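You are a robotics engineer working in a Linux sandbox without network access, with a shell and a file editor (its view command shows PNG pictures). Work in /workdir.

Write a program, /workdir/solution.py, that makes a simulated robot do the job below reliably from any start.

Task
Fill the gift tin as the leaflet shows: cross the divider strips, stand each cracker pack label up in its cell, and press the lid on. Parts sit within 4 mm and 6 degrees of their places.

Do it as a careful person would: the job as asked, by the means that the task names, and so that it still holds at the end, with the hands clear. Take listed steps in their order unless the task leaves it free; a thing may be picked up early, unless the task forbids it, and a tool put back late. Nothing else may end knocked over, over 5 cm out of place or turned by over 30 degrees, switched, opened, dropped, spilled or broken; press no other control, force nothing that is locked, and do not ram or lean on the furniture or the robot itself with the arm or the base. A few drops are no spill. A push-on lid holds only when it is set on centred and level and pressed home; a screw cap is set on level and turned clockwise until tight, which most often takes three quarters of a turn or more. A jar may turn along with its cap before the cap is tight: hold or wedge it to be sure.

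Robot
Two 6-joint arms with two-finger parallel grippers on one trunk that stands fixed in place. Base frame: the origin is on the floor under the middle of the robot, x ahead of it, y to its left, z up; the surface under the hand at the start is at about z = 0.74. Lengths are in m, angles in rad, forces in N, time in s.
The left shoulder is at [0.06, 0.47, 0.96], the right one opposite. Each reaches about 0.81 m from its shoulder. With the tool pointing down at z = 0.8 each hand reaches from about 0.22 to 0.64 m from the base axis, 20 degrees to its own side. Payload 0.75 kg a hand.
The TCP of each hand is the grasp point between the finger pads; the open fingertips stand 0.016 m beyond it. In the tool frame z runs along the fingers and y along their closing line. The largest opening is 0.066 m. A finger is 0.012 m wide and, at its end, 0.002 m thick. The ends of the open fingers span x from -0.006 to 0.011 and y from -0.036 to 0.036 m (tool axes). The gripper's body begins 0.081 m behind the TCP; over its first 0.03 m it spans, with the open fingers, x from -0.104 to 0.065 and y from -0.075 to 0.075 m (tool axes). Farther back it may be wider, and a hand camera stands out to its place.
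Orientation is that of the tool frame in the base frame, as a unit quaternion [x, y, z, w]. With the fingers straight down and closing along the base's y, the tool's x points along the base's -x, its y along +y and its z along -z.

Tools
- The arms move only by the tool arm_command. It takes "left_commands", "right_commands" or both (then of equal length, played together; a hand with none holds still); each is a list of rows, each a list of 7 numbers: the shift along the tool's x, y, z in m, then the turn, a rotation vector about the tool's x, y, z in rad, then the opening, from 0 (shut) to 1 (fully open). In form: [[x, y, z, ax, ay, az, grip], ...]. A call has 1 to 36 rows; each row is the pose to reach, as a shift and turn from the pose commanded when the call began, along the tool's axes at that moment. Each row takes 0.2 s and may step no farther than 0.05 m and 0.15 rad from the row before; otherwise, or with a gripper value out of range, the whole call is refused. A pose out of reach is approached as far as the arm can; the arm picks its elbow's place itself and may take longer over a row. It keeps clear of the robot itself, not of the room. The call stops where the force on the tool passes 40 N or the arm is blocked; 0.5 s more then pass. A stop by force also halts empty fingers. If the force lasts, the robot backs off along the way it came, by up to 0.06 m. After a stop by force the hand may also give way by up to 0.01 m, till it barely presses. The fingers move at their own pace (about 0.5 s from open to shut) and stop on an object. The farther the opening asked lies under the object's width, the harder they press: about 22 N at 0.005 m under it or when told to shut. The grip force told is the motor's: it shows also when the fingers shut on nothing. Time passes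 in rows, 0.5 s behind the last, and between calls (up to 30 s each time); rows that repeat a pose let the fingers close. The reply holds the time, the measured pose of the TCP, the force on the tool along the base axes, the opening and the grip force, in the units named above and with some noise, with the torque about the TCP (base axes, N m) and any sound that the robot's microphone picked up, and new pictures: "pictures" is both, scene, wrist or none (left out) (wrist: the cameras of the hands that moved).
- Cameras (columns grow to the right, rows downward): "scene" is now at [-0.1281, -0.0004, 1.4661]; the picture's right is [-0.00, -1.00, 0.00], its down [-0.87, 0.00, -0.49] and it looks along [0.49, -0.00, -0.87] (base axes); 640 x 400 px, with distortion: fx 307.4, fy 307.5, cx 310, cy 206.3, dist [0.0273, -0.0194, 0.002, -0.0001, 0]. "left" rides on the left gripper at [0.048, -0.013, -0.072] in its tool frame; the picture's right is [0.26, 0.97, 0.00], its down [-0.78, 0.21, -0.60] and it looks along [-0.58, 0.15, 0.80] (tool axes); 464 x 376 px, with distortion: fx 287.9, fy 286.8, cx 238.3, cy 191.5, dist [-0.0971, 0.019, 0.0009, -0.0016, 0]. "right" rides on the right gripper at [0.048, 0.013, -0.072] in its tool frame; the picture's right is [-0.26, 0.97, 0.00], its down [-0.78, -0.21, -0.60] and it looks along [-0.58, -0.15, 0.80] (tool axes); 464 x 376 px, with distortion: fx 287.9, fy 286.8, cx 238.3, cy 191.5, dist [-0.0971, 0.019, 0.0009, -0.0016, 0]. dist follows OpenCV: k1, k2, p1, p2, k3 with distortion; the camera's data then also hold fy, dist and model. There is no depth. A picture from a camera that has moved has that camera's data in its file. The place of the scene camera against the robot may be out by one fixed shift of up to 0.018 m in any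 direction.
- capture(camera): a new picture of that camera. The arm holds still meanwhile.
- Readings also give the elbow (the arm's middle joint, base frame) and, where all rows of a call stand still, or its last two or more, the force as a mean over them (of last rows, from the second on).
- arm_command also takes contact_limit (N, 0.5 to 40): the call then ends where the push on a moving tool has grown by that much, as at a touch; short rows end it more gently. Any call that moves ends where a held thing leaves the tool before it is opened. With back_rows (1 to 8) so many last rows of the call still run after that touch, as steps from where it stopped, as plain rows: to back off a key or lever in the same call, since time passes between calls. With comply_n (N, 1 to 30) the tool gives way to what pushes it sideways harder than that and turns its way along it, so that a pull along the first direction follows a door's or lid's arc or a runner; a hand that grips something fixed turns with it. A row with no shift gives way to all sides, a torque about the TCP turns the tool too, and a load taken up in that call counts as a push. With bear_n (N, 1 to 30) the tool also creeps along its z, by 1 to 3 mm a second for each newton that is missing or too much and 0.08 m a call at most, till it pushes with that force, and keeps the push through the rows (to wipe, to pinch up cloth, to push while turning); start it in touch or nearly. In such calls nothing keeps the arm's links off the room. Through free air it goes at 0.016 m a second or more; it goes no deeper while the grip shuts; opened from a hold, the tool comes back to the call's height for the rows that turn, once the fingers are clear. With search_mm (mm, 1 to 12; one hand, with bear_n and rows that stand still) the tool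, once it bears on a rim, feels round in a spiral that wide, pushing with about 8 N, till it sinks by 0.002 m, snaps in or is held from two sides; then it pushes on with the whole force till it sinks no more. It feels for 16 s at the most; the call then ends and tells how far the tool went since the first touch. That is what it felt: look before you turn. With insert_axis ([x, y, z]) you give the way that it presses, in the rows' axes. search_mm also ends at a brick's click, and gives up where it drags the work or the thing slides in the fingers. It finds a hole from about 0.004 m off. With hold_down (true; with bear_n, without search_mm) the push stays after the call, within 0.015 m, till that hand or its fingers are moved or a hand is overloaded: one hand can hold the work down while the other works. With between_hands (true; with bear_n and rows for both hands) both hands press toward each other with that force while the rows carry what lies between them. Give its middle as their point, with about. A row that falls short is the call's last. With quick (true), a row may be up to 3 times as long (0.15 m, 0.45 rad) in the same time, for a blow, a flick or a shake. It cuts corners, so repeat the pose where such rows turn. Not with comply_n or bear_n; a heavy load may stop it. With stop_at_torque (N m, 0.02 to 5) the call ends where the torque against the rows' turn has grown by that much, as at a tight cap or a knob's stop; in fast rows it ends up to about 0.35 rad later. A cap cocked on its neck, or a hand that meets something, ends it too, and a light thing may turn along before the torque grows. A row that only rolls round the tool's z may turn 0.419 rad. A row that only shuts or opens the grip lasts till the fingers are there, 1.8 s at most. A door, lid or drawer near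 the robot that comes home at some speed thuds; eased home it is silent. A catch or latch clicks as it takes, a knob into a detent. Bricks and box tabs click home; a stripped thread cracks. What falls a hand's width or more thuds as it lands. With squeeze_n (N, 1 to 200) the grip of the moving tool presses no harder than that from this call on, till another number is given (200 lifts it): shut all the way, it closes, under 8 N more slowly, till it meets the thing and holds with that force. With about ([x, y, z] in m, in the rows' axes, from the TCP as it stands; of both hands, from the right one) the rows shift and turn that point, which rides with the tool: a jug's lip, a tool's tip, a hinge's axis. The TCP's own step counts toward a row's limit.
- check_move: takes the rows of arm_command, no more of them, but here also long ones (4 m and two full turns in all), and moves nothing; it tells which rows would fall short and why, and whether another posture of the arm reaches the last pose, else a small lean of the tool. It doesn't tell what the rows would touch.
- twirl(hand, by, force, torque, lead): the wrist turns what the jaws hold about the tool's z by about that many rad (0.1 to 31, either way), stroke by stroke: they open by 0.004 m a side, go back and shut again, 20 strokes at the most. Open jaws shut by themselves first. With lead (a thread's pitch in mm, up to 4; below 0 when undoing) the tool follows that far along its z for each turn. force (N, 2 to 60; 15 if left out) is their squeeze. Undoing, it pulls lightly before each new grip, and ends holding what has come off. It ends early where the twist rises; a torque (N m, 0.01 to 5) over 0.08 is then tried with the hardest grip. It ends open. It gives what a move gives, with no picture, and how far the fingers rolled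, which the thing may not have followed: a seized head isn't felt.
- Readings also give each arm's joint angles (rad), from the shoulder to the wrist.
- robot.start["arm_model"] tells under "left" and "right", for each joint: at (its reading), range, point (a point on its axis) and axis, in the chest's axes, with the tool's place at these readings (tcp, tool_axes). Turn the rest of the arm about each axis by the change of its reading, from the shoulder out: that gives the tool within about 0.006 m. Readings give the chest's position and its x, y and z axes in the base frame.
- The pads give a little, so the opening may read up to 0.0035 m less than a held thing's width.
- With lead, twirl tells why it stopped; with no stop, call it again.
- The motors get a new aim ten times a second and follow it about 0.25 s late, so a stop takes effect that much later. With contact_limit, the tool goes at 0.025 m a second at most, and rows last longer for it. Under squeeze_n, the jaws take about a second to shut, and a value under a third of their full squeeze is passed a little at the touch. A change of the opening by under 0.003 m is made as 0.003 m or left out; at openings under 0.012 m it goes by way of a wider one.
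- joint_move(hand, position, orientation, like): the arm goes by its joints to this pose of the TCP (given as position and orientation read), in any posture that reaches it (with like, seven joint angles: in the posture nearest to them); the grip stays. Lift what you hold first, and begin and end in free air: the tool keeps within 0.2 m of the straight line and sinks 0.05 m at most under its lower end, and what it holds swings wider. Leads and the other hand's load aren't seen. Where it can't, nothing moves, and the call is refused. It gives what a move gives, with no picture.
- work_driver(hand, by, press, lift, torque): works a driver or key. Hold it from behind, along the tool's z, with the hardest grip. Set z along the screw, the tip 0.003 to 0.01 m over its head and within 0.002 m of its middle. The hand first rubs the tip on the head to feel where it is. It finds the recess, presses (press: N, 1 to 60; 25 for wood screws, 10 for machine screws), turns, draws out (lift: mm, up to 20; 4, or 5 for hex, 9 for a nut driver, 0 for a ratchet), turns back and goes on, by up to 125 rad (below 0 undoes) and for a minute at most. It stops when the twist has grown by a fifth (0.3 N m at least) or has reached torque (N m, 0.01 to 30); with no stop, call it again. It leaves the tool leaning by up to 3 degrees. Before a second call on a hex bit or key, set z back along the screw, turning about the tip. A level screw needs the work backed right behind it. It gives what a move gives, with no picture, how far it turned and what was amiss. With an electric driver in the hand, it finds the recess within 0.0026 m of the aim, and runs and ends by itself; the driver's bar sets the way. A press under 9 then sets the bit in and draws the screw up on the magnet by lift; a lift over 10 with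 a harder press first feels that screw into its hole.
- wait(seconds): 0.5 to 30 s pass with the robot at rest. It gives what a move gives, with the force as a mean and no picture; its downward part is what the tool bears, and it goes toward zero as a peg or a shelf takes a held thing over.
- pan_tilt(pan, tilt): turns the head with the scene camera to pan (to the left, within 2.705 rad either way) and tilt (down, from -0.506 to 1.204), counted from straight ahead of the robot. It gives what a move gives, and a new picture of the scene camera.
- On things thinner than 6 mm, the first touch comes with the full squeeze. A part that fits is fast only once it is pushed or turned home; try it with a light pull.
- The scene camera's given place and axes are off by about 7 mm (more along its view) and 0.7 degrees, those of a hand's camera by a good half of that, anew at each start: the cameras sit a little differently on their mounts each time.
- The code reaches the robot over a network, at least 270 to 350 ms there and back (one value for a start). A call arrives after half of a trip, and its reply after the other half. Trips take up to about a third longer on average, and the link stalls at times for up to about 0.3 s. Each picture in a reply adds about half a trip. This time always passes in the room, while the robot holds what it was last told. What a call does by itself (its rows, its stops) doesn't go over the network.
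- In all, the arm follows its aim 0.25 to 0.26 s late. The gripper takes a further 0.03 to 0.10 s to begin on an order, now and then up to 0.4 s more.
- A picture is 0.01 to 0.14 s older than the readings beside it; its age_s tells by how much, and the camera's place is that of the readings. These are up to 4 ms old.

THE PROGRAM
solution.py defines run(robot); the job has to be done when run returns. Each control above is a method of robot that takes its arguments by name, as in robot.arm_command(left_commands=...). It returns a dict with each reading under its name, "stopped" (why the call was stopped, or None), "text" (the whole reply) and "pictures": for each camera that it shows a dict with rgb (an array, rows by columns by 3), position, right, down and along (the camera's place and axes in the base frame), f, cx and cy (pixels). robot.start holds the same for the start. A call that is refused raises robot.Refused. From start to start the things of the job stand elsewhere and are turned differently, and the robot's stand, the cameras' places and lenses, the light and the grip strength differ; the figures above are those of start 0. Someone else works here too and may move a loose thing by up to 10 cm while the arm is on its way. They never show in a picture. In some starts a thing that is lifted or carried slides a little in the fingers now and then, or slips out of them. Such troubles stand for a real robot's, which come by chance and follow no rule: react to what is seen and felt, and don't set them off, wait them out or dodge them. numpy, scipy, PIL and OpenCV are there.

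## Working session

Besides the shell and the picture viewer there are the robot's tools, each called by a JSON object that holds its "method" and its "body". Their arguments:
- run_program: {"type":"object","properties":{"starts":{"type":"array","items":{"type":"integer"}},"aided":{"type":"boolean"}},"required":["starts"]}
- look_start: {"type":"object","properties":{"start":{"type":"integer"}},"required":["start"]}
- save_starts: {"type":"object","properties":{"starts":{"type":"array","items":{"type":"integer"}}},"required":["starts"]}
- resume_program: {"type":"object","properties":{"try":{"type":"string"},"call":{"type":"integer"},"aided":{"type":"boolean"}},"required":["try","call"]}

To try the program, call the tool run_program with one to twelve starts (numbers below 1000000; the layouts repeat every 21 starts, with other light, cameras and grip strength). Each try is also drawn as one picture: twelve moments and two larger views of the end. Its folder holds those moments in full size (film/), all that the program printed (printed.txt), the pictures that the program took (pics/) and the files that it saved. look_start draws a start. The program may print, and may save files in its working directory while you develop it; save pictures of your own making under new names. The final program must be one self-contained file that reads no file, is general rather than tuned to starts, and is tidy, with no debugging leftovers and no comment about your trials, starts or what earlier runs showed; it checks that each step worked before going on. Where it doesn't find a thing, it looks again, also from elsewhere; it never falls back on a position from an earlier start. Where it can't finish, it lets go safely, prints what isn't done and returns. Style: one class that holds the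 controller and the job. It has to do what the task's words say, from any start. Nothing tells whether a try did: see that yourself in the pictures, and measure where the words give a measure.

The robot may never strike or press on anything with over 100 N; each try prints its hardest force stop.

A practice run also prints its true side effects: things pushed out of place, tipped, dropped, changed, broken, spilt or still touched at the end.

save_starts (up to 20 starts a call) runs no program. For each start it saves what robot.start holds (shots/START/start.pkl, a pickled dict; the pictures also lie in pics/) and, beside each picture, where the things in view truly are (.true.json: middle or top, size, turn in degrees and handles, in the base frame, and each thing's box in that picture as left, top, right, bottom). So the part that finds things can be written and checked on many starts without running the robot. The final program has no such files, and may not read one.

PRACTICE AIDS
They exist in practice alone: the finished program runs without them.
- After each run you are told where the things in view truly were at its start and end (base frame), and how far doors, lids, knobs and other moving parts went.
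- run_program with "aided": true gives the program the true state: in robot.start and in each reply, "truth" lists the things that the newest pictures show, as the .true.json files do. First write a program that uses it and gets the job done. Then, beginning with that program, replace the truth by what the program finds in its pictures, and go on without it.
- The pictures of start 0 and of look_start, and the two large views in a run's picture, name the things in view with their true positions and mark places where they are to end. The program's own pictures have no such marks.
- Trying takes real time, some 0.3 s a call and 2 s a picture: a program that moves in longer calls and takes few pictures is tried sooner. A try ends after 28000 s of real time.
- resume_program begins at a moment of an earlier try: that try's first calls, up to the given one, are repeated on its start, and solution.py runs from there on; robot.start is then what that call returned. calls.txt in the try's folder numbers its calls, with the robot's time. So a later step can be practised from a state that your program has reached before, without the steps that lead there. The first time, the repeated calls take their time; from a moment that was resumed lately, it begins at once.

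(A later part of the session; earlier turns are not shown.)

```bash
cd /workdir && cat src/a_geometry.py src/b_vision.py
```

```text
"""Fills the gift tin: crossed divider strips, nine cracker packs, then the lid."""
from functools import cache
from itertools import permutations, product
from types import SimpleNamespace as Record

import cv2
import numpy as np
from numpy.linalg import inv, norm
from scipy.ndimage import gaussian_filter1d
from scipy.optimize import least_squares
from scipy.spatial.transform import Rotation

# The robot. Lengths are in m, angles in rad.
HANDS = ("left", "right")
SIDE = {"left": -1, "right": 1}
SHOULDER = {"left": np.array([0.06, 0.47, 0.96]), "right": np.array([0.06, -0.47, 0.96])}
UPPER_ARM, FOREARM, HAND, ELBOW_BEND = 0.30594, 0.3, 0.2, 0.1974
LOWEST = np.array([-2.95, -1.7, 0.42, -2.95, -1.79, -2.95])
HIGHEST = np.array([2.95, 1.19, 3.0, 2.95, 2.16, 2.95])
STIFFNESS = np.array([80, 240, 240, 20, 70, 20])
WIDEST = 0.066
X, Y, Z = np.eye(3)


def unit(v):
    return np.asarray(v, float) / norm(v)


def turn(axis, angle=1.0):
    return cv2.Rodrigues(np.asarray(axis, float) * angle)[0]


def frame(rotation=np.eye(3), position=(0, 0, 0)):
    pose = np.eye(4)
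    pose[:3, :3], pose[:3, 3] = rotation, position
    return pose


def shift(offset):
    return frame(position=offset)


def twist(vector):
    return frame(turn(vector[3:]), vector[:3])


def untwist(pose):
    return np.r_[pose[:3, 3], Rotation.from_matrix(pose[:3, :3]).as_rotvec()]


def carry(pose, points):
    return np.asarray(points) @ pose[:3, :3].T + pose[:3, 3]


def adjoint(pose):
    """Carries a small twist from the frame `pose` into the frame that it is given in."""
    rotation = pose[:3, :3]
    return np.block([[rotation, np.cross(pose[:3, 3], rotation.T).T], [np.zeros((3, 3)), rotation]])


def scatter(position, angle):
    """The covariance of a pose with these standard deviations."""
    return np.diag(np.r_[np.broadcast_to(position, 3), np.broadcast_to(angle, 3)] ** 2)


def upright(position, yaw):
    return frame(turn(Z, yaw), position)


def yaw_of(pose):
    return np.arctan2(pose[1, 0], pose[0, 0])


def axes(along, closing):
    """The tool's axes with the fingers pointing `along` and closing as near to `closing` as they can."""
    z = unit(along)
    y = unit(closing - z * (z @ closing))
    return np.column_stack([np.cross(y, z), y, z])


def wrap(angle, period=2 * np.pi):
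    return (angle + period / 2) % period - period / 2


def eased(rows):
    """Shares of a way, for about so many even rows, that start and end gently."""
    steps = np.minimum(1, 0.3 * 1.7 ** np.minimum(np.arange(int(rows) + 4), np.arange(int(rows) + 4)[::-1]).clip(0, 5))
    return np.cumsum(steps) / steps.sum()


def links(hand, q):
    """The pose of the tool at joint angles q, with each joint's axis and a point on it."""
    s, shoulder = SIDE[hand], SHOULDER[hand]
    waist = turn(Z, s * q[0])
    elbow = shoulder + UPPER_ARM * waist @ turn(Y, q[1] + ELBOW_BEND)[:, 2]
    forearm = waist @ turn(Y, q[1] + q[2])
    wrist = elbow + FOREARM * forearm[:, 2]
    rolled = forearm @ turn(Z, s * q[3])
    tool = rolled @ turn(Y, q[4]) @ turn(Z, s * q[5])
    joint_axes = [s * Z, waist[:, 1], waist[:, 1], s * forearm[:, 2], rolled[:, 1], s * tool[:, 2]]
    pivots = [shoulder, shoulder, elbow, wrist, wrist, wrist]
    return frame(tool, wrist + HAND * tool[:, 2]), np.array(joint_axes), np.array(pivots)


def jacobian(hand, q):
    pose, joint_axes, pivots = links(hand, q)
    return np.hstack([np.cross(joint_axes, pose[:3, 3] - pivots), joint_axes]).T


def weight_torques(hand, q):
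    """What the arm's own weight loads each joint with, in N m."""
    pose, joint_axes, pivots = links(hand, q)
    masses = [(0.8, (pivots[1] + pivots[2]) / 2, 2), (0.73, (pivots[2] + pivots[3]) / 2, 3),
              (0.85, pivots[3] + 0.09 * pose[:3, 2], 6)]
    torques = np.zeros(6)
    for mass, centre, joints in masses:
        torques[:joints] += (np.cross(centre - pivots, -9.81 * mass * Z) * joint_axes).sum(1)[:joints]
    return torques


def joints_for(hand, pose, near=None):
    """Joint angles that put the tool at `pose`, with the wrist bent as at `near`; None if out of reach."""
    s = SIDE[hand]
    wrist = pose[:3, 3] - HAND * pose[:3, 2] - SHOULDER[hand]
    span = norm(wrist)
    if not 0.15 < span < UPPER_ARM + FOREARM:
        return None
    heading = np.arctan2(wrist[1], wrist[0])
    bend = np.pi - np.arccos((UPPER_ARM ** 2 + FOREARM ** 2 - span ** 2) / (2 * UPPER_ARM * FOREARM))
    raised = np.arctan2(norm(wrist[:2]), wrist[2]) - np.arccos(
        (UPPER_ARM ** 2 + span ** 2 - FOREARM ** 2) / (2 * UPPER_ARM * span))
    rest = (turn(Z, heading) @ turn(Y, raised + bend)).T @ pose[:3, :3]
    roll, pitch = np.arctan2(rest[1, 2], rest[0, 2]), np.arccos(np.clip(rest[2, 2], -1, 1))
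    if abs(wrap(roll - (0 if near is None else s * near[3]))) > np.pi / 2:
        roll, pitch = wrap(roll + np.pi), -pitch
    rest = (turn(Z, roll) @ turn(Y, pitch)).T @ rest
    return np.array([s * heading, raised - ELBOW_BEND, bend + ELBOW_BEND, s * roll, pitch,
                     s * np.arctan2(rest[1, 0], rest[0, 0])])


def within_limits(q, margin=0.0):
    return q is not None and bool(np.all((q >= LOWEST + margin) & (q <= HIGHEST - margin)))


def camera_mount(hand):
    """Where the hand's camera is built to sit, in the tool frame."""
    s = SIDE[hand]
    along = unit([-0.576, -0.153 * s, 0.803])
    down = unit(np.cross(along, [-0.2566 * s, 0.9665, 0]))
    return frame(np.column_stack([np.cross(down, along), down, along]), [0.0483, 0.0129 * s, -0.0724])


def hand_parts(opening):
    """Points on the outside of the fingers, the rail, the camera, the motor and the wrist, in the tool frame."""
    fingers = []
    for back in (0, 0.003, 0.006, 0.009, 0.012, 0.016, 0.02, 0.025, 0.031, 0.038, 0.046, 0.055, 0.065):
        near, far = 0.008 + 0.24 * back, -0.003 - 0.34 * back
        fingers += [[x, side * (opening / 2 + y), 0.016 - back] for x in (far, (far + near) / 2, near)
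                    for y in (0, 0.0025 + 0.41 * back) for side in (1, -1)]
    blocks = [((-0.03, 0, 0.03), np.linspace(-0.075, 0.075, 7), (-0.075, -0.105)),
              ((0.045, 0.066), (-0.03, 0, 0.03), (-0.066, -0.095)),
              ((-0.06, -0.082, -0.104), (-0.022, 0.022), (-0.083, -0.13)),
              ((-0.04, 0, 0.04), (-0.04, 0, 0.04), (-0.14, -0.18, -0.22))]
    return [np.array(fingers)] + [np.array(list(product(*block))) for block in blocks]


@cache
def hand_points(opening):
    return np.vstack(hand_parts(opening))


def pinch(pose, lean):
    """The tool's pose that pinches the origin of `pose` from above, across its y, the fingers leaning toward its x."""
    return pose @ frame(turn(Y, -lean) @ axes(-Z, Y)) @ shift([-0.0025, 0, -0.011])


def raised(pose, height):
    return shift(height * Z) @ pose


def hover(pose):
    """Where the tool waits and looks before it goes down to `pose`."""
    return shift(0.045 * Z - 0.04 * pose[:3, 2]) @ pose


def between(start, end, shares):
    """Poses on the straight line from `start` to `end`."""
    change = untwist(inv(start) @ end)
    return [start @ twist(change * share) for share in shares]


def strain(joints):
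    """How awkward these joint angles are: near a limit, or with the wrist nearly straight."""
    q = np.atleast_2d(joints)
    room = np.minimum(q - LOWEST, HIGHEST - q).min()
    return 2 * max(0, 0.2 - room) + 2 * max(0, 0.4 - np.abs(q[:, 4]).min())


def cost_of(plan):
    return plan.cost


def require(condition, setback):
    if not condition:
        raise RuntimeError(setback)


def view_of(picture):
    stated = np.column_stack([picture["right"], picture["down"], picture["along"]])
    return Record(rgb=picture["rgb"].astype(np.float32), dist=np.array(picture["dist"], float),
                  focal=np.array([picture["f"], picture["fy"]]), centre=np.array([picture["cx"], picture["cy"]]),
                  stated=frame(Rotation.from_matrix(stated).as_matrix(), picture["position"]), hidden=[])


def project(view, points):
    """The pixels of points given in the camera's frame."""
    depth = np.maximum(points[..., 2], 1e-3)
    x, y = points[..., 0] / depth, points[..., 1] / depth
    k1, k2, p1, p2, k3 = view.dist
    r = np.minimum(x * x + y * y, 2.0)
    gain = 1 + r * (k1 + r * (k2 + r * k3))
    return np.stack([x * gain + 2 * p1 * x * y + p2 * (r + 2 * x * x),
                     y * gain + 2 * p2 * x * y + p1 * (r + 2 * y * y)], -1) * view.focal + view.centre


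def rays(view, pixels):
    target = np.asarray(pixels, float)
    found = np.concatenate([(target - view.centre) / view.focal, np.ones_like(target[..., :1])], -1)
    for _ in range(6):
        found[..., :2] += (target - project(view, found)) / view.focal
    return found


def sample(image, pixels):
    grid = np.asarray(pixels, np.float32)
    flat = grid.reshape(-1, grid.shape[-2], 2)
    found = cv2.remap(image, flat, None, cv2.INTER_LINEAR, borderMode=cv2.BORDER_REPLICATE)
    return found.reshape(grid.shape[:-1] + image.shape[2:])


def in_sight(view, points, margin=4):
    """Which points (camera frame) lie in the picture and are not hidden."""
    pixels = project(view, points)
    size = np.array(view.rgb.shape[1::-1])
    seen = np.all((pixels > margin) & (pixels < size - 1 - margin), -1) & (points[..., 2] > 0.01)
    directions = points / norm(points, axis=-1, keepdims=True)
    for wedge in view.hidden:
        seen &= ~np.all(directions @ wedge.T > -margin / view.focal[0], -1)
    return seen


def shadow(points):
    """The planes through the camera that bound what these points (camera frame) hide."""
    flat = points[:, :2] / np.maximum(points[:, 2:], 0.01)
    corners = cv2.convexHull(flat.astype(np.float32))[:, 0]
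    corners = np.column_stack([corners, np.ones(len(corners))])
    planes = np.cross(corners, np.roll(corners, 1, 0))
    return planes / norm(planes, axis=1, keepdims=True) * np.sign(planes @ corners.mean(0))[:, None]


def edge(start, end, toward, contrast, line=False, spacing=0.007):
    """Points of a straight edge: a step up in `contrast` on the `toward` side, or a thin line that stands out in it."""
    start, end = np.asarray(start, float), np.asarray(end, float)
    count = max(2, int(round(norm(end - start) / spacing)))
    points = start + np.outer((np.arange(count) + 0.5) / count, end - start)
    return np.hstack([points, np.tile(np.r_[unit(end - start), unit(toward), contrast, line], (count, 1))])


def ring(radius, contrast, count):
    """Points of a level circle with a step up in `contrast` on its outside."""
    out = np.array([turn(Z, angle) @ X for angle in np.arange(count) * 2 * np.pi / count])
    return np.hstack([radius * out, np.cross(Z, out), out, np.tile(np.r_[contrast, 0], (count, 1))])


def moved(pose, edges):
    found = edges.copy()
    found[:, :9] = (edges[:, :9].reshape(-1, 3, 3) @ pose[:3, :3].T).reshape(-1, 9)
    found[:, :3] += pose[:3, 3]
    return found


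def profiles(view, pose, model, reach):
    """How well the picture answers each visible model point at half-pixel offsets across its edge."""
    edges = model(inv(pose)[:3, 3])
    edges = edges[in_sight(view, carry(pose, edges[:, :3]))]
    if len(edges) < 6:
        return None
    placed = moved(pose, edges)
    points = placed[:, :3]
    pixels = project(view, points)
    tangent = project(view, points + 1e-4 * placed[:, 3:6]) - pixels
    normal = tangent[:, ::-1] * [1, -1] / norm(tangent, axis=1, keepdims=True)
    normal *= np.where(((project(view, points + 1e-4 * placed[:, 6:9]) - pixels) * normal).sum(1) < 0, -1, 1)[:, None]
    offsets = np.arange(-reach - 4, reach + 4.1, 0.5)
    across = pixels[:, None] + offsets[None, :, None] * normal[:, None]
    shade = (sample(view.rgb, across) * edges[:, None, 9:12]).sum(2)
    step = 6 * gaussian_filter1d(shade, 2, order=1, mode="nearest")
    line = -24 * gaussian_filter1d(shade, 2.4, order=2, mode="nearest")
    line -= 0.5 * np.abs(np.roll(shade, 6, 1) - np.roll(shade, -6, 1))
    answer = np.where(edges[:, 12:] > 0, line, step)
    answer[~in_sight(view, rays(view, across[:, ::4]), 3).repeat(4, 1)[:, :len(offsets)]] = 0
    slopes = [((project(view, carry(pose @ twist(1e-5 * e), edges[:, :3])) - pixels) * normal).sum(1) / 1e-5
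              for e in np.eye(6)]
    sharp = np.where(edges[:, 12:] > 0, -24 * gaussian_filter1d(shade, 2.4, order=2, mode="nearest"), step)
    return Record(edges=edges, answer=answer[:, 8:-8], sharp=sharp[:, 8:-8], slopes=np.array(slopes).T, reach=reach)


def best_draws(found, spread, count=3):
    """Searches the whole spread for the pose changes that bring most model points onto answers."""
    random = np.random.default_rng(0)
    root = np.linalg.cholesky(spread + 1e-14 * np.eye(6))
    rows = np.arange(len(found.edges))
    merit = np.tanh(np.maximum(found.answer, 0) / 25).astype(np.float32)

    def scores(draws, width):
        table = np.pad(cv2.blur(cv2.dilate(merit, np.ones((1, width))), (width, 1)), ((0, 0), (1, 1)))
        table -= 0.7 * table.mean(1, keepdims=True)
        cells = np.rint(2 * (draws @ (found.slopes @ root).T + found.reach) + 1).astype(int)
        return table[rows, np.clip(cells, 0, table.shape[1] - 1)].sum(1) - 0.4 * (draws ** 2).sum(1)

    gains = found.slopes @ root
    jitter = np.linalg.cholesky(inv(gains.T @ gains / len(rows) + 40 * np.eye(6)))
    draws = random.normal(size=(12000, 6)) * 1.2
    seeds = []
    for draw in draws[np.argsort(-scores(draws, 11))[:400]]:
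        if len(seeds) < 24 and all(np.sqrt(np.mean((gains @ (draw - seed)) ** 2)) > 4 for seed in seeds):
            seeds.append(draw)
    seeds = np.array(seeds)
    for width, size in ((11, 1.5), (9, 1.2), (7, 1.0), (5, 0.7), (5, 0.5), (3, 0.3)):
        draws = seeds[:, None] + size * random.normal(size=(len(seeds), 120, 6)) @ jitter.T
        draws[:, 0] = seeds
        marks = scores(draws.reshape(-1, 6), width).reshape(len(seeds), -1)
        seeds = draws[np.arange(len(seeds)), marks.argmax(1)]
    chosen = []
    for seed in seeds[np.argsort(-marks.max(1))]:
        if all(np.sqrt(np.mean((gains @ (seed - other)) ** 2)) > 2 for other in chosen):
            chosen.append(seed)
    return [root @ seed for seed in chosen[:count]]


def snap(view, pose, model, guess, spread, reaches=(8, 5, 3, 2)):
    """Pulls the model from `pose` onto the nearest edges; `guess` and `spread` are what was known before."""
    prior = inv(spread + 1e-14 * np.eye(6))
    for reach in reaches:
        found = profiles(view, pose, model, reach)
        if found is None:
            return None
        rows, nearness = np.arange(len(found.edges)), np.exp(-np.linspace(-1, 1, found.answer.shape[1]) ** 2)
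        peak = np.clip((found.answer * nearness).argmax(1), 2, found.answer.shape[1] - 3)
        peak += np.array([found.sharp[rows, peak + k] for k in (-1, 0, 1)]).argmax(0) - 1
        before, top, after = (found.sharp[rows, peak + k] for k in (-1, 0, 1))
        clear = (found.answer[rows, peak] > 7) & (top >= np.maximum(before, after))
        gaps = (peak + 0.5 * (before - after) / np.minimum(before - 2 * top + after, -1e-6)) / 2 - reach
        change, away = np.zeros(6), untwist(inv(guess) @ pose)
        for width in np.geomspace(reach, max(0.35, reach / 8), 6):
            weights = clear / (1 + ((gaps - found.slopes @ change) / width) ** 2) ** 2
            information = found.slopes.T @ (found.slopes * weights[:, None]) / 0.5 ** 2
            change = np.linalg.solve(information + prior, found.slopes.T @ (weights * gaps) / 0.5 ** 2 - prior @ away)
        pose = pose @ twist(change)
    hits = clear & (np.abs(gaps - found.slopes @ change) < 1.0)
    away = untwist(inv(guess) @ pose)
    return Record(pose=pose, information=information, hits=hits, edges=found.edges, share=hits.mean(),
                  merit=hits.sum() - 0.3 * (~hits).sum() - 0.4 * away @ prior @ away,
                  misses=(gaps - found.slopes @ change))


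def fit_model(view, guess, model, spread):
    """The pose (camera frame) at which the model's edges lie best on the picture, searched around `guess`."""
    found = profiles(view, guess, model, 2)
    if found is None:
        return None
    reach = int(np.clip(3 * np.sqrt(((found.slopes @ spread) * found.slopes).sum(1).max()), 6, 70))
    starts = [guess @ twist(change) for change in best_draws(profiles(view, guess, model, reach), spread)]
    fits = [snap(view, start, model, guess, spread) for start in starts]
    return max(filter(None, fits), key=lambda fit: fit.merit, default=None)
```

```bash
cd /workdir && cat src/c_models.py src/c_survey.py
```

```text
# The things of the job.
TABLE = 0.74
TIN_OUTER, TIN_INNER, TIN_HEIGHT, TIN_FLOOR = 0.08875, 0.08675, 0.064, 0.004
LID_HALF, LID_HEIGHT, LID_BORDER, LID_SEATED = 0.093, 0.017, 0.078, 0.068
QUARTERS = [frame(turn(Z, k * np.pi / 2)) for k in range(4)]
BRIGHT, WARM, PALE = np.array([[0.5, 0.4, 0.1], [0.7, 0.3, -0.6], [-0.3, 0, 1.1]])
FINGER = np.array([[15.28, 17.29, -20], [7.83, 2.46, 16], [6.5, 0, 16.5], [-2.17, 0, 16.5], [-18.38, 4.38, -30]]) / 1000
SEAM = [0.08525, 0.0063]


def finger_edges(opening):
    """The outline of both fingers as their own camera sees it, in the tool frame."""
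    found = []
    for side in (1, -1):
        p = (FINGER + [0, opening / 2, 0]) * [1, side, 1]
        found += [edge(p[1] + 0.06 * (p[0] - p[1]), p[0], X, BRIGHT, spacing=0.002),
                  edge(p[2] - 0.002 * X, p[3] + 0.002 * X, Z, BRIGHT, spacing=0.001),
                  edge(p[3] + 0.06 * (p[4] - p[3]), p[4], -X, BRIGHT, spacing=0.0025)]
    return np.vstack(found)


def finger_wedges(mount, opening):
    """For each finger, the planes through the camera that bound it."""
    wedges = []
    for side in (1, -1):
        p = carry(inv(mount), (FINGER + [0, opening / 2, 0]) * [1, side, 1])
        planes = np.cross(p[:-1], p[1:])
        wedges.append(planes / norm(planes, axis=1, keepdims=True) * np.sign(planes @ p.mean(0))[:, None])
    return wedges


TIN_OUTLINE = np.array([quarter[:3, :3] @ [TIN_OUTER, y * TIN_OUTER, 0] for quarter in QUARTERS for y in np.linspace(-1, 1, 25)])


def lid_edges(eye):
    """The lid's edges that show from `eye`; its frame lies in the middle of its top."""
    found = []
    for quarter in QUARTERS:
        drop = -LID_HEIGHT if eye @ quarter[:3, 0] > LID_HALF else 0
        found += [moved(quarter, edge([LID_BORDER, -0.076, 0], [LID_BORDER, 0.076, 0], X, WARM, True)),
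                  moved(quarter, edge([LID_HALF, -0.084, drop], [LID_HALF, 0.084, drop], X, BRIGHT, spacing=0.014))]
    return np.vstack(found)


STRIP_HALF, STRIP_HEIGHT, RACK_PITCH, RACK_TOP = 0.086, 0.034, 0.034, 0.042


def rack_edges(eye, strips=range(4)):
    """The top edges of the strips that stand in the rack; its frame lies on the table, x along the strips."""
    found = []
    for k in strips:
        y = (1.5 - k) * RACK_PITCH
        found.append(edge([-0.08, y, RACK_TOP], [0.08, y, RACK_TOP], Y, BRIGHT, True))
        for end in (-1, 1):
            found.append(edge([end * STRIP_HALF, y, 0.016], [end * STRIP_HALF, y, 0.036], -end * X, np.array([1.2, -0.6, 0.3])))
    return np.vstack(found)


def strip_edges(eye):
    """The outline of a strip against a darker ground; its frame lies in the middle of its top edge."""
    side = 0.001 * np.sign(eye[1])
    found = [edge([-0.08, y, z], [0.08, y, z], toward, BRIGHT, spacing=0.005)
             for y, z, toward in ((-side, 0, -Z), (side, -STRIP_HEIGHT, Z))]
    found += [edge([end * STRIP_HALF, 0, -0.005], [end * STRIP_HALF, 0, -0.029], -end * X, BRIGHT, spacing=0.002)
              for end in (-1, 1)]
    return np.vstack(found)


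CELL = 0.0586
BETWEEN_STRIPS = ((-0.08, -0.038), (-0.021, 0.021), (0.038, 0.08))
SEATS = [QUARTERS[int(k < 2)] @ shift([0, (-1) ** k * CELL / 2, TIN_FLOOR + STRIP_HEIGHT]) for k in range(4)]
CELLS = {"shrimp": [(0, 0)], "seaweed": [(1, 0), (0, 1), (0, -1), (-1, 0)], "soy": [(1, 1), (1, -1), (-1, 1), (-1, -1)]}
PACK_RADIUS, PACK_HEIGHT, LABEL_RADIUS, PATCH_RADIUS = 0.0245, 0.054, 0.0102, 0.0200


def open_to_view(points, eye, seated, cells):
    """Which points in the tin show from `eye`, past its walls, its strips and the packs in these cells."""
    def at_height(height):
        return points + (eye - points) * np.maximum(height - points[:, 2:], 0) / (eye[2] - points[:, 2:])

    seen = np.abs(at_height(TIN_HEIGHT)[:, :2]).max(1) < TIN_INNER - 0.002
    for seat in SEATS[:seated]:
        low, high = (carry(inv(seat), at_height(height))[:, 1] for height in (0, seat[2, 3] + 0.002))
        seen &= (low * high > 0) & (np.minimum(abs(low), abs(high)) > 0.003)
    for cell, height in product(cells, np.linspace(0, TIN_FLOOR + PACK_HEIGHT, 5)):
        seen &= norm(at_height(height)[:, :2] - np.multiply(cell, CELL), axis=1) > PACK_RADIUS + 0.002
    return seen


def tin_edges(eye, seated=0, cells=()):
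    """The tin's edges that show from `eye`; its frame lies in the middle of its underside."""
    outer, inner, end, spacing = [], [], 0.082, np.clip(0.025 * norm(eye), 0.004, 0.007)
    for quarter in QUARTERS:
        def across(x, z, *kind, span=(-end, end)):
            return moved(quarter, edge([x, span[0], z], [x, span[1], z], *kind, spacing=spacing))

        beyond = eye @ quarter[:3, 0]
        if beyond < TIN_INNER - 0.012:
            outer.append(across((TIN_INNER + TIN_OUTER) / 2, TIN_HEIGHT, X, -BRIGHT, True))
        elif beyond > TIN_OUTER + 0.012:
            outer += [across(TIN_INNER, TIN_HEIGHT, -X, WARM), across(TIN_OUTER, 0.001, X, BRIGHT)]
        else:
            outer.append(across(TIN_OUTER, TIN_HEIGHT * (beyond < TIN_OUTER), X, BRIGHT))
        inner += [across(*SEAM, X, -BRIGHT, True, span=span) for span in BETWEEN_STRIPS]
    inner = np.vstack(inner)
    return np.vstack([*outer, inner[open_to_view(inner[:, :3], eye, seated, cells)]])


def seat_edges(eye, seat, cells=()):
    """The far top edge of the strip in this seat, in the tin's frame."""
    side = np.sign(carry(inv(SEATS[seat]), eye)[1])
    top = np.vstack([moved(SEATS[seat], edge([start, -0.001 * side, 0], [stop, -0.001 * side, 0], side * Y, PALE, spacing=0.004))
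                     for start, stop in BETWEEN_STRIPS])
    return top[open_to_view(top[:, :3], eye, 0, cells)]


# Colours as multiples of the table's.
GREEN = np.array([140, 157, 140], np.float32)
FLAVOURS = {"shrimp": (1.55, 1.08, 1.2), "seaweed": (0.67, 0.9, 0.61), "soy": (1.03, 0.6, 0.46)}
PRINT, LABEL, CRACKER = (1.22, 1.03, 1.05), (1.58, 1.37, 1.42), (1.35, 1.0, 0.76)


def pack_edges(flavour):
    """The rings on a pack's top; its frame lies in their middle."""
    rings = np.vstack([ring(LABEL_RADIUS, unit(np.subtract(FLAVOURS[flavour], LABEL)), 24),
                       ring(PATCH_RADIUS, unit(np.subtract(CRACKER, FLAVOURS[flavour])), 48)])
    return lambda eye: rings


def box_points(half_x, half_y, height):
    return np.array(list(product((-half_x, 0, half_x), (-half_y, 0, half_y), (0, -height))))


SHAPES = {"strip": box_points(STRIP_HALF, 0.001, STRIP_HEIGHT), "lid": box_points(LID_HALF, LID_HALF, LID_HEIGHT),
          "pack": np.vstack([ring(PACK_RADIUS, Z, 12)[:, :3] - depth * Z for depth in (0, PACK_HEIGHT)])}


def lid_hold(slant, flip, pitch):
    """The tool's pose (lid's frame) at the edge on its x, one finger on the top, the other 7 mm in under the skirt."""
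    along, up = turn(Y, -pitch) @ -X, turn(Y, -pitch) @ Z
    gap = LID_HEIGHT / np.cos(pitch) + 0.007 * np.tan(pitch)
    return upright([LID_HALF, 0, -LID_HEIGHT], slant) @ frame(axes(along, flip * up), up * gap / 2 - 0.009 * along)


def lid_hooked(quarter, slope, overshoot=0.0, height=0.0):
    """The lid's pose (tin's frame) with the side at `quarter` lifted and the far side down over the rim."""
    hinge = shift([-TIN_OUTER - overshoot, 0, TIN_HEIGHT + 0.003 + height])
    return QUARTERS[quarter] @ hinge @ frame(turn(Y, -slope)) @ shift([TIN_OUTER, 0, 0])


SHADES = {"table": (0.93, 0.93, 0.93), "navy": (0.4, 0.42, 0.66), "gold": (1.16, 0.94, 0.76), "card": (1.2, 1.03, 1.11),
          "wood": (0.85, 0.6, 0.45), "dark": (0.4, 0.35, 0.38), "leaf": (0.6, 0.8, 0.55)}


def tints(view):
    """The picture in multiples of the table's colour."""
    pixels = view.rgb[::3, ::3].reshape(-1, 3)
    red, green, blue = pixels.T
    table = pixels[(green > 1.04 * red) & (green < 1.35 * red) & (blue > 0.8 * green) & (blue < green) & (green > 70)]
    return view.rgb / (np.median(table, 0) if len(table) > 300 else GREEN)


def whiteness(view):
    """The view with pale card made bright and all that is coloured made dark."""
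    colours = tints(view) * GREEN
    white = 2 * colours.min(2, keepdims=True) - colours.max(2, keepdims=True)
    return Record(**{**vars(view), "rgb": white.repeat(3, 2)})


def level_grid(centre, half, cell, height):
    steps = [np.arange(-round(extent / cell), round(extent / cell) + 1) * cell for extent in np.broadcast_to(half, 2)]
    x, y = np.meshgrid(centre[0] + steps[0], centre[1] + steps[1], indexing="ij")
    return np.stack([x, y, np.full_like(x, height)], -1)


def peaks(scores, grid, least, apart):
    """The highest places of a map, best first, each at least `apart` from those before it."""
    scores, found = scores.copy(), []
    while scores.max() > least and len(found) < 12:
        best = np.unravel_index(scores.argmax(), scores.shape)
        found.append((float(scores[best]), best))
        scores[norm(grid - grid[best], axis=-1) < apart] = -np.inf
    return found


def label_scores(image, flavour, cell, blur):
    """How much each place of a top-down picture looks like the middle of a pack's top."""
    steps = np.arange(-0.03, 0.0301, cell)
    radius = np.hypot(*np.meshgrid(steps, steps))
    rings = np.array([PRINT, LABEL, FLAVOURS[flavour], CRACKER, (1, 1, 1)], np.float32)
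    pattern = cv2.GaussianBlur(rings[np.digitize(radius, [0.0048, LABEL_RADIUS, PATCH_RADIUS, 0.0235])], (0, 0), blur / cell)
    mask = (radius < 0.0225).astype(np.float32) / np.sum(radius < 0.0225)
    colour = (pattern * mask[..., None]).sum((0, 1))
    pattern = pattern - colour
    mean = cv2.filter2D(image, -1, mask)
    variance = (cv2.filter2D(image ** 2, -1, mask) - mean ** 2).sum(2)
    match = sum(cv2.filter2D(image[..., c], -1, pattern[..., c] * mask) for c in range(3))
    match /= np.sqrt(np.maximum(variance, 0.01) * (pattern ** 2 * mask[..., None]).sum())
    hue = norm(mean / np.maximum(mean.mean(2, keepdims=True), 0.1) - colour / colour.mean(), axis=2)
    return match - 2 * np.maximum(hue - 0.06, 0)


def find_packs(view, camera, centre, half, height, least=0.58):
    """The packs whose tops lie at this height, within `half` of `centre`, best first."""
    cell, blur = (0.0015, 0.002) if view.camera == "scene" else (0.001, 0.001)
    grid = level_grid(centre, np.add(half, 0.025), cell, height)
    points = carry(inv(camera), grid)
    image = sample(tints(view), project(view, points))
    scores = np.array([label_scores(image, flavour, cell, blur) for flavour in FLAVOURS])
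    best = np.where(in_sight(view, points, 0) & np.all(np.abs(grid - centre)[..., :2] <= half, -1), scores.max(0), -1)
    return [Record(flavour=list(FLAVOURS)[scores[:, i, j].argmax()], top=grid[i, j], score=score)
            for score, (i, j) in peaks(best, grid, least, 0.042)]


def shade_shares(image):
    """For each pixel, how far it belongs to each of the SHADES."""
    def features(colour):
        brightness = np.maximum(colour.mean(-1, keepdims=True), 0.05)
        return np.concatenate([colour / brightness, 0.15 * np.log(brightness)], -1)
    gaps = ((features(image)[..., None, :] - features(np.array(list(SHADES.values()), np.float32))) ** 2).sum(-1)
    weights = np.exp((gaps.min(-1, keepdims=True) - gaps) / 0.004)
    return weights / weights.sum(-1, keepdims=True)


def square(x, y):
    return np.maximum(np.abs(x), np.abs(y))


# What each thing looks like from the head: (height, where in its own frame, weights of the shades there).
LOOKS = {
    "tin": [(TIN_HEIGHT, lambda x, y: square(x, y) < 0.082, {"gold": 0.4, "card": 0.2, "wood": 0.2, "leaf": 0.2, "navy": -0.6}),
            (0.052, lambda x, y: (abs(x + TIN_OUTER) < 0.003) & (abs(y) < 0.088), {"navy": 0.25}),
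            (0.022, lambda x, y: (abs(x + TIN_OUTER) < 0.003) & (abs(y) < 0.088), {"navy": 0.15}),
            (TIN_HEIGHT, lambda x, y: (abs(square(x, y) - 0.099) < 0.006) & (x > -0.08), {"table": 0.2})],
    "lid": [(0.056, lambda x, y: abs(square(x, y) - 0.075) < 0.02, {"navy": 1.0}),
            (0.056, lambda x, y: (abs(square(x, y) - 0.105) < 0.008) & (x > -0.08), {"navy": -0.5})],
    "rack": [(0.01, lambda x, y: (abs(x) < 0.07) & (abs(y) < 0.06), {"wood": 0.9, "card": 0.2, "gold": 0.3}),
             (0.03, lambda x, y: (abs(x) < STRIP_HALF) & (abs(abs(abs(y) - RACK_PITCH) - RACK_PITCH / 2) < 0.003),
              {"card": 0.5, "table": -0.2}),
             (0.0, lambda x, y: abs(np.maximum(abs(x) - 0.105, abs(y) - 0.08)) < 0.008, {"table": 0.2})],
}
BENCH_MIDDLE, BENCH_HALF = np.array([0.48, -0.02, 0]), np.array([0.31, 0.6])


def outlines(view, camera, thing):
    """Rough poses at which the thing may stand on the table, best first."""
    cell, image = 0.004, shade_shares(tints(view))
    x, y = np.moveaxis(level_grid((0, 0), 0.16, cell, 0)[..., :2], -1, 0)
    yaws = np.arange(-1, 1, 0.05) * np.pi / 2 if thing == "rack" else np.arange(-1, 1, 0.08) * np.pi / 4
    scores = 0
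    for height, where, weights in LOOKS[thing]:
        grid = level_grid(BENCH_MIDDLE, BENCH_HALF, cell, TABLE + height)
        shaded = image @ np.array([weights.get(shade, 0) for shade in SHADES], np.float32)
        shaded = sample(shaded, project(view, carry(inv(camera), grid)))
        masks = [where(x * np.cos(yaw) + y * np.sin(yaw), y * np.cos(yaw) - x * np.sin(yaw)) for yaw in yaws]
        scores += np.array([cv2.filter2D(shaded, -1, mask / mask.sum(), borderType=cv2.BORDER_CONSTANT) for mask in masks])
    found = peaks(scores.max(0), grid, max(0.3, 0.75 * scores.max()), 0.03)[:3]
    return [upright([*grid[i, j, :2], TABLE + 0.063 * (thing == "lid")], yaws[scores[:, i, j].argmax()])
            for _, (i, j) in found]
```

```bash
cd /workdir && cat src/d_core.py
```

```text
# Where each unknown lies in the calibration filter's state.
SLOTS = {"left": slice(0, 15), "right": slice(15, 30), "scene": slice(30, 36),
         "tin": slice(36, 40), "rack": slice(40, 44), "lid": slice(44, 48), "pack": slice(48, 52)}
CLEAR_HEIGHT, PLATE_EDGE, PLATE_TOP, SEALER_EDGE = 0.82, 0.172, 0.833, 0.58
BLOCK_HALF, RACK_HALF = 0.045, np.array([STRIP_HALF, 0.062])
PACK_GRIP_DEPTH, PACK_LIFT, PACK_RELEASE, PACK_SQUEEZE = 0.006, 0.078, 0.0535, 12
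STRIP_GRIP_DEPTH, STRIP_LIFT, STRIP_ASKEW, LID_CARRY = 0.017, 0.072, 0.28, 0.895
MOST_SETBACKS = 8
GRIP_WIDTHS = {"strip": (0.0005, 0.005), "wall": (0.0005, 0.006), "pack": (0.044, 0.052), "lid": (0.012, 0.028)}


class GiftTinJob:
    """Controls both arms and the cameras, and does the job with them."""

    def __init__(self, robot):
        self.robot = robot
        self.reading = robot.start
        self.aim = {}
        self.adrift = {}
        self.opening = {hand: WIDEST for hand in HANDS}
        lag = np.array([[0, 0, 2.2, 0], [0, -2.9, 3.5, 1.6], [0, -2.3, 3, 1], [0, -7, 2.5, 1],
                        [0, -4, 3, 1], [0, 0, 3, 0]]) / 1000
        doubt = np.array([[0.5, 0, 1, 0], [2, 0.4, 2, 0.3], [1, 0.4, 1.5, 0.2], [1, 2, 1, 1],
                          [1, 2, 1, 1], [1, 0, 1, 0]]) / 1000
        self.lag = {hand: lag.copy() for hand in HANDS}
        self.lag_spread = {hand: np.array([np.diag(row ** 2) for row in doubt]) for hand in HANDS}
        self.mount = {hand: camera_mount(hand) for hand in HANDS}
        self.mount_fits = {hand: [] for hand in HANDS}
        arm = [0.025, 0.012, 0.012, 0.04, 0.035, 0.035] + [0.004] * 6 + [0.003] * 3
        self.state = np.zeros(52)
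        self.spread = np.diag(np.array(arm + arm + [0.012] * 6 + [0.001] * 16) ** 2)
        self.load = {hand: None for hand in HANDS}
        self.scene = None
        self.block = None
        self.berth = None
        self.packs = []
        self.racked = list(range(4))
        self.slots_up = {}
        self.seated = 0
        self.filled = {}
        self.covered = False
        self.snapped = False
        self.closed = False

    # The arms.

    def joints(self, hand):
        """The joint angles as read, refined by the finer reading of the tool's position."""
        q = np.delete(self.reading[hand + "_joint angles"], 2)
        slopes = jacobian(hand, q)[:3]
        miss = self.reading[hand + "_position"] - links(hand, q)[0][:3, 3]
        return q + slopes.T @ np.linalg.solve(slopes @ slopes.T + 0.04 * np.eye(3), miss)

    def arm_base(self, hand, state):
        return shift(SHOULDER[hand]) @ twist(state[SLOTS[hand]][6:12]) @ shift(-SHOULDER[hand])

    def tool(self, hand, q=None, state=None):
        """Where the tool truly is at joint readings q, as far as the calibration tells."""
        state = self.state if state is None else state
        q = self.joints(hand) if q is None else q
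        return self.arm_base(hand, state) @ links(hand, q + state[SLOTS[hand]][:6])[0]

    def solve(self, hand, pose, near=None, margin=0.0):
        """The joint readings at which the tool truly is at `pose`, or None."""
        q = joints_for(hand, inv(self.arm_base(hand, self.state)) @ pose, near)
        q = None if q is None else q - self.state[SLOTS[hand]][:6]
        return q if within_limits(q, margin) else None

    def lag_terms(self, hand, q, heading):
        torques = weight_torques(hand, q)
        return np.column_stack([np.ones(6), torques, heading, heading * np.abs(torques)])

    def lead(self, hand, q, heading):
        """The command that brings the soft joints to q against their weight and friction."""
        return q + (self.lag[hand] * self.lag_terms(hand, q, heading)).sum(1)

    def learn_lag(self, hand, aim, heading):
        q = self.joints(hand)
        noises = np.array([1.2, 1.5, 3, 3, 3, 3]) / 1000
        for joint, terms in enumerate(self.lag_terms(hand, q, heading)):
            miss = aim[joint] - q[joint] - self.lag[hand][joint] @ terms
            if abs(heading[joint]) == 1 and abs(miss) < 0.015:
                spread = self.lag_spread[hand][joint] + np.diag([0.0003, 0, 0.0003, 0]) ** 2
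                gain = spread @ terms / (terms @ spread @ terms + noises[joint] ** 2)
                self.lag[hand][joint] += gain * miss
                self.lag_spread[hand][joint] = spread - np.outer(gain, terms @ spread)

    def jump(self, hand, q):
        """Goes to q by the robot's own joint move, after which the commanded pose is known exactly."""
        aim = self.lead(hand, q, np.zeros(6))
        pose = links(hand, aim)[0]
        self.reading = self.robot.joint_move(
            hand=hand, position=pose[:3, 3].tolist(), like=np.insert(aim, 2, 0).tolist(),
            orientation=Rotation.from_matrix(pose[:3, :3]).as_quat().tolist())
        self.aim[hand], self.adrift[hand] = aim, 0

    def send(self, hand, aims, **options):
        """Commands these joint angles one after the other; tells whether all of them were run."""
        steps = [self.aim[hand]]
        for aim in aims:
            step = untwist(inv(links(hand, steps[-1])[0]) @ links(hand, aim)[0])
            count = int(max(norm(step[:3]) / 0.04, norm(step[3:]) / 0.12)) + 1
            steps += list(np.linspace(steps[-1], aim, count + 1)[1:])
        steps = steps[1:]
        while steps:
            origin, rows = inv(links(hand, self.aim[hand])[0]), []
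            while steps and len(rows) < 36 and (not rows or norm(rows[-1][3:6]) < 1.9):
                self.aim[hand] = steps.pop(0)
                rows.append([*untwist(origin @ links(hand, self.aim[hand])[0]).tolist(), self.opening[hand] / WIDEST])
            self.reading = self.robot.arm_command(**{hand + "_commands": rows}, **options)
            self.adrift[hand] += 1
            if self.reading["stopped"] or "out of reach" in self.reading["text"]:
                self.aim[hand], self.adrift[hand] = self.joints(hand), np.inf
                return False
        return True

    def follow(self, hand, path, free=True, **options):
        """Takes the joints along `path`, leading each by its friction, and leaves them at rest."""
        path = np.vstack([self.joints(hand), path])
        headings = np.clip(np.gradient(path, axis=0) * len(path) / 0.002, -1, 1)
        aims = [self.lead(hand, q, heading) for q, heading in zip(path, headings)]
        done = self.send(hand, aims + [aims[-1]] * 2 + [self.lead(hand, path[-1], np.zeros(6))], **options)
        if done and free and self.adrift[hand] < np.inf:
            self.learn_lag(hand, aims[-1], headings[-1])
        return done

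    def route(self, hand, poses, near=None, margin=0.0):
        """The joint readings that take the tool through these poses, or None where the arm can't follow."""
        path = []
        for pose in poses:
            near = self.solve(hand, pose, near, margin)
            if near is None or (path and np.abs(near - path[-1]).max() > 0.8):
                return None
            path.append(near)

    def settle(self, hand, pose, tolerance, free):
        """Corrects the tool's pose until it lies within `tolerance` of `pose`."""
        for _ in range(5):
            miss = untwist(inv(pose) @ self.tool(hand))
            if norm(miss[:2]) < tolerance and abs(miss[2]) < 1.5 * tolerance and norm(miss[3:]) < 14 * tolerance:
                break
            self.glide(hand, pose, free=free)

    def glide(self, hand, pose, step=0.012, tolerance=None, free=True):
        """Moves the tool in a straight line to `pose`, by `step` a row."""
        start = self.tool(hand)
        change = untwist(inv(start) @ pose)
        shares = eased(max(norm(change[:3]), 0.2 * norm(change[3:])) / step)
        path = self.route(hand, between(start, pose, shares), self.joints(hand))
        require(path is not None, f"the {hand} arm can't reach along its way")
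        require(self.follow(hand, path, free), f"the {hand} arm was stopped")
        if tolerance:
            self.settle(hand, pose, tolerance, free)

    def work_down(self, hand, pose):
        """Lowers the tool to `pose` in short steps, each correcting the last; tells whether nothing caught."""
        drift, miss = np.zeros(3), (self.tool(hand) - pose)[:3, 3]
        while miss[2] > 0.0025:
            goal = max(-0.0015, miss[2] - (0.006 if miss[2] > 0.02 else 0.009))
            self.glide(hand, shift(goal * Z - drift) @ pose, 0.002, free=False)
            before, miss = miss, (self.tool(hand) - pose)[:3, 3]
            drift = np.clip(drift + 0.6 * miss * [1, 1, 0], -0.0015, 0.0015)
            if before[2] - miss[2] < 0.0012:
                break
        return miss[2] < 0.004

    def body(self, hand):
        """Points on the hand and on what it holds, in the tool frame."""
        load, points = self.load[hand], hand_points(WIDEST)
        return np.vstack([points, carry(load.pose, SHAPES[load.kind])]) if load else points

    def altitude(self, pose, body):
        """How far the body at `pose` stays above the height that clears all things on the table."""
        points = carry(pose, body)
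        beside = (points[:, 0] < PLATE_EDGE + 0.01) | (points[:, 1] > SEALER_EDGE)
        return (points[:, 2] - CLEAR_HEIGHT - 0.03 * beside).min()

    def swing(self, hand, q):
        """Goes to q along a straight line of the joints, arched so that the hand and its load stay high."""
        require(q is not None, f"the {hand} arm can't reach its goal")
        lift = np.eye(6)[1]
        if self.joints(hand)[4] * q[4] < 0:
            self.swing(hand, self.joints(hand) - 0.3 * lift)
            self.jump(hand, q - 0.35 * lift)
        start, body = self.joints(hand), self.body(hand)
        span = np.abs(q - start)
        if span.max() < 0.02:
            return
        shares = eased(max(span[3:].max() / 0.11, span[:3].max() / 0.06))
        least = min(0.01, *(self.altitude(self.tool(hand, end), body) for end in (start, q))) - 0.002
        for arch in np.arange(0, 0.7, 0.04):
            path = start + np.outer(shares, q - start) - arch * np.outer(np.sin(np.pi * shares), lift)
            if min(self.altitude(self.tool(hand, step), body) for step in path) >= least:
                break
        require(self.follow(hand, path), f"the {hand} arm was stopped")
        if self.adrift[hand] > 12:
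            self.jump(hand, q)

    def squeeze(self, hand, opening, force=200):
        self.opening[hand] = opening
        self.send(hand, [self.aim[hand]] * (3 if force == 200 else 7), squeeze_n=force)
        return self.reading[hand + "_opening"]

    def parking(self, hand):
        return joints_for(hand, frame(axes(-Z, Y), [0.3, -0.47 * SIDE[hand], 1.05]))

    def park(self, hand):
        self.swing(hand, self.parking(hand))

    # The cameras and their calibration.

    def picture(self, camera):
        self.reading = {**self.reading, **self.robot.capture(camera=camera)}
        return self.view(camera, self.reading)

    def view(self, camera, reading):
        view = view_of(reading["pictures"][camera])
        view.camera = camera
        if camera in HANDS:
            view.q, opening = self.joints(camera), reading[camera + "_opening"]
            if opening > WIDEST - 0.002 and len(self.mount_fits[camera]) < 5:
                self.calibrate_mount(view, opening)
            view.hidden = finger_wedges(self.mount[camera], opening)
        for hand in set(HANDS) - {camera}:
            parts = [carry(inv(self.camera(view)) @ self.tool(hand), part) for part in hand_parts(reading[hand + "_opening"])]
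            view.hidden += [shadow(part) for part in parts if part[:, 2].min() > 0.03]
        return view

    def behind_loads(self, view):
        """The view without what the hands' loads hide."""
        loads = [carry(inv(self.camera(view)) @ self.tool(hand) @ load.pose, SHAPES[load.kind])
                 for hand, load in self.load.items() if load]
        shadows = [shadow(points) for points in loads if points[:, 2].min() > 0.01]
        return Record(**{**vars(view), "hidden": view.hidden + shadows})

    def calibrate_mount(self, view, opening):
        """Finds how the camera sits on the gripper from the outline of the fingers."""
        built = camera_mount(view.camera)
        spread = adjoint(built) @ scatter(0.004, 0.005) @ adjoint(built).T
        fit = fit_model(view, inv(built), lambda eye: finger_edges(opening), spread)
        if fit and fit.share > 0.7:
            fits = self.mount_fits[view.camera]
            fits.append((fit.merit, untwist(inv(fit.pose @ built))))
            self.mount[view.camera] = built @ twist(max(fits, key=lambda entry: entry[0])[1])

    def camera(self, view, state=None):
        state = self.state if state is None else state
        errors = state[SLOTS[view.camera]]
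        if view.camera == "scene":
            return view.stated @ twist(errors)
        return self.tool(view.camera, view.q, state) @ frame(turn(errors[12:])) @ self.mount[view.camera]

    def place(self, thing, state=None):
        values = (self.state if state is None else state)[SLOTS[thing]]
        return upright(values[:3], values[3])

    def loosen(self, thing, position, yaw, pose=None):
        """Tells the filter that the thing may have moved by so much, or that it now lies about at `pose`."""
        slot = SLOTS[thing]
        if pose is not None:
            self.state[slot] = [*pose[:3, 3], yaw_of(pose)]
            self.spread[slot, :] = self.spread[:, slot] = 0
        self.spread[slot, slot] += np.diag([position, position, 0 if pose is None else 0.0004, yaw]) ** 2

    def expected(self, view, thing, state):
        """The thing's pose as the camera should see it, and how that depends on the filter's state."""
        pose = inv(self.camera(view, state)) @ self.place(thing, state)
        slopes = np.zeros((6, len(state)))
        for index in np.r_[SLOTS[view.camera], SLOTS[thing]]:
            other = state + 1e-5 * np.eye(len(state))[index]
            slopes[:, index] = untwist(inv(self.camera(view, other) @ pose) @ self.place(thing, other)) / 1e-5
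        return pose, slopes

    def see(self, view, thing, model, share=0.6, rough=None):
        """Fits the thing's edges in the picture and corrects its place and the calibration by that.

        With `rough`, the thing is sought anew about that pose, as this view has it.
        """
        guess, slopes = self.expected(view, thing, self.state)
        if rough is not None:
            guess = inv(self.camera(view)) @ rough
        lever = adjoint(inv(guess))
        play = lever @ scatter(0.0004, 0.002) @ lever.T
        spread = 1.5 * slopes @ self.spread @ slopes.T + 2 * play + scatter([0.003, 0.003, 0.0005], [0.002, 0.002, 0.02])
        fit = fit_model(view, guess, model, spread if rough is None else scatter(0.007, [0.015, 0.015, 0.06]))
        if fit is None or fit.share < share or fit.hits.sum() < 20:
            return None
        if rough is not None:
            self.loosen(thing, 0.1, 0.1, rough)
            guess, slopes = self.expected(view, thing, self.state)
        noise = inv(fit.information / 6 + 10 * np.eye(6)) + play
        miss = untwist(inv(guess) @ fit.pose)
        if miss @ np.linalg.solve(slopes @ self.spread @ slopes.T + noise, miss) > 20:
            self.loosen(thing, 0.01, 0.05)
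        state = self.state
        for _ in range(3):
            guess, slopes = self.expected(view, thing, state)
            gain = self.spread @ slopes.T @ inv(slopes @ self.spread @ slopes.T + noise)
            state = self.state + gain @ (untwist(inv(guess) @ fit.pose) + slopes @ (state - self.state))
        self.state, self.spread = state, self.spread - gain @ slopes @ self.spread
        self.spread = (self.spread + self.spread.T) / 2
        return fit

    def see_load(self, view, hand, model, spread, share=0.6):
        """Fits the hand's load in the picture and corrects how it lies in the hand."""
        to_camera = inv(self.camera(view)) @ self.tool(hand)
        fit = fit_model(view, to_camera @ self.load[hand].pose, model, spread)
        if fit is None or fit.share < share or fit.hits.sum() < 20:
            return None
        self.load[hand].pose = inv(to_camera) @ fit.pose
        return fit

    def viewpoint(self, hand, target, toward, distance, roll=None, avoid=()):
        """Joint angles at which the hand's camera looks at `target` from about the direction `toward`."""
        now, choices = self.joints(hand), []
        offset = inv(self.mount[hand] @ frame(turn(X, 0.1)))
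        for azimuth in np.arange(0, 2 * np.pi, np.pi / 8):
            for slant in (0.05, 0.3, 0.5, 0.7, 0.9, 1.05):
                side = turn(Z, azimuth) @ turn(Y, slant) @ Z
                for reach in distance * np.array([1, 1.25, 1.6]):
                    cost = 3 * norm(side - unit(toward)) + 2 * (reach / distance - 1)
                    choices += [(cost, side, reach)]
        best = (np.inf, None)
        for cost, side, reach in sorted(choices, key=lambda choice: choice[0]):
            if cost > best[0]:
                break
            for spin in np.arange(0, 2 * np.pi, np.pi / 8):
                pose = frame(axes(-side, turn(Z, spin) @ Y), target + side * reach) @ offset
                q = self.solve(hand, pose, margin=0.06)
                if q is None or q[4] < 0.25 or abs(q[3]) > 1.3 or pose[2, 2] > -0.35:
                    continue
                body = carry(pose, hand_points(WIDEST))
                if self.altitude(pose, hand_points(WIDEST)) < 0.035 or (
                        len(avoid) and norm(body[:, None] - avoid, axis=2).min() < 0.06):
                    continue
                total = cost + 0.3 * abs(q[3]) + 0.25 * abs(q[5] - (now[5] if roll is None else roll))
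                best = min(best, (total, q), key=lambda entry: entry[0])
        return best[1]
```

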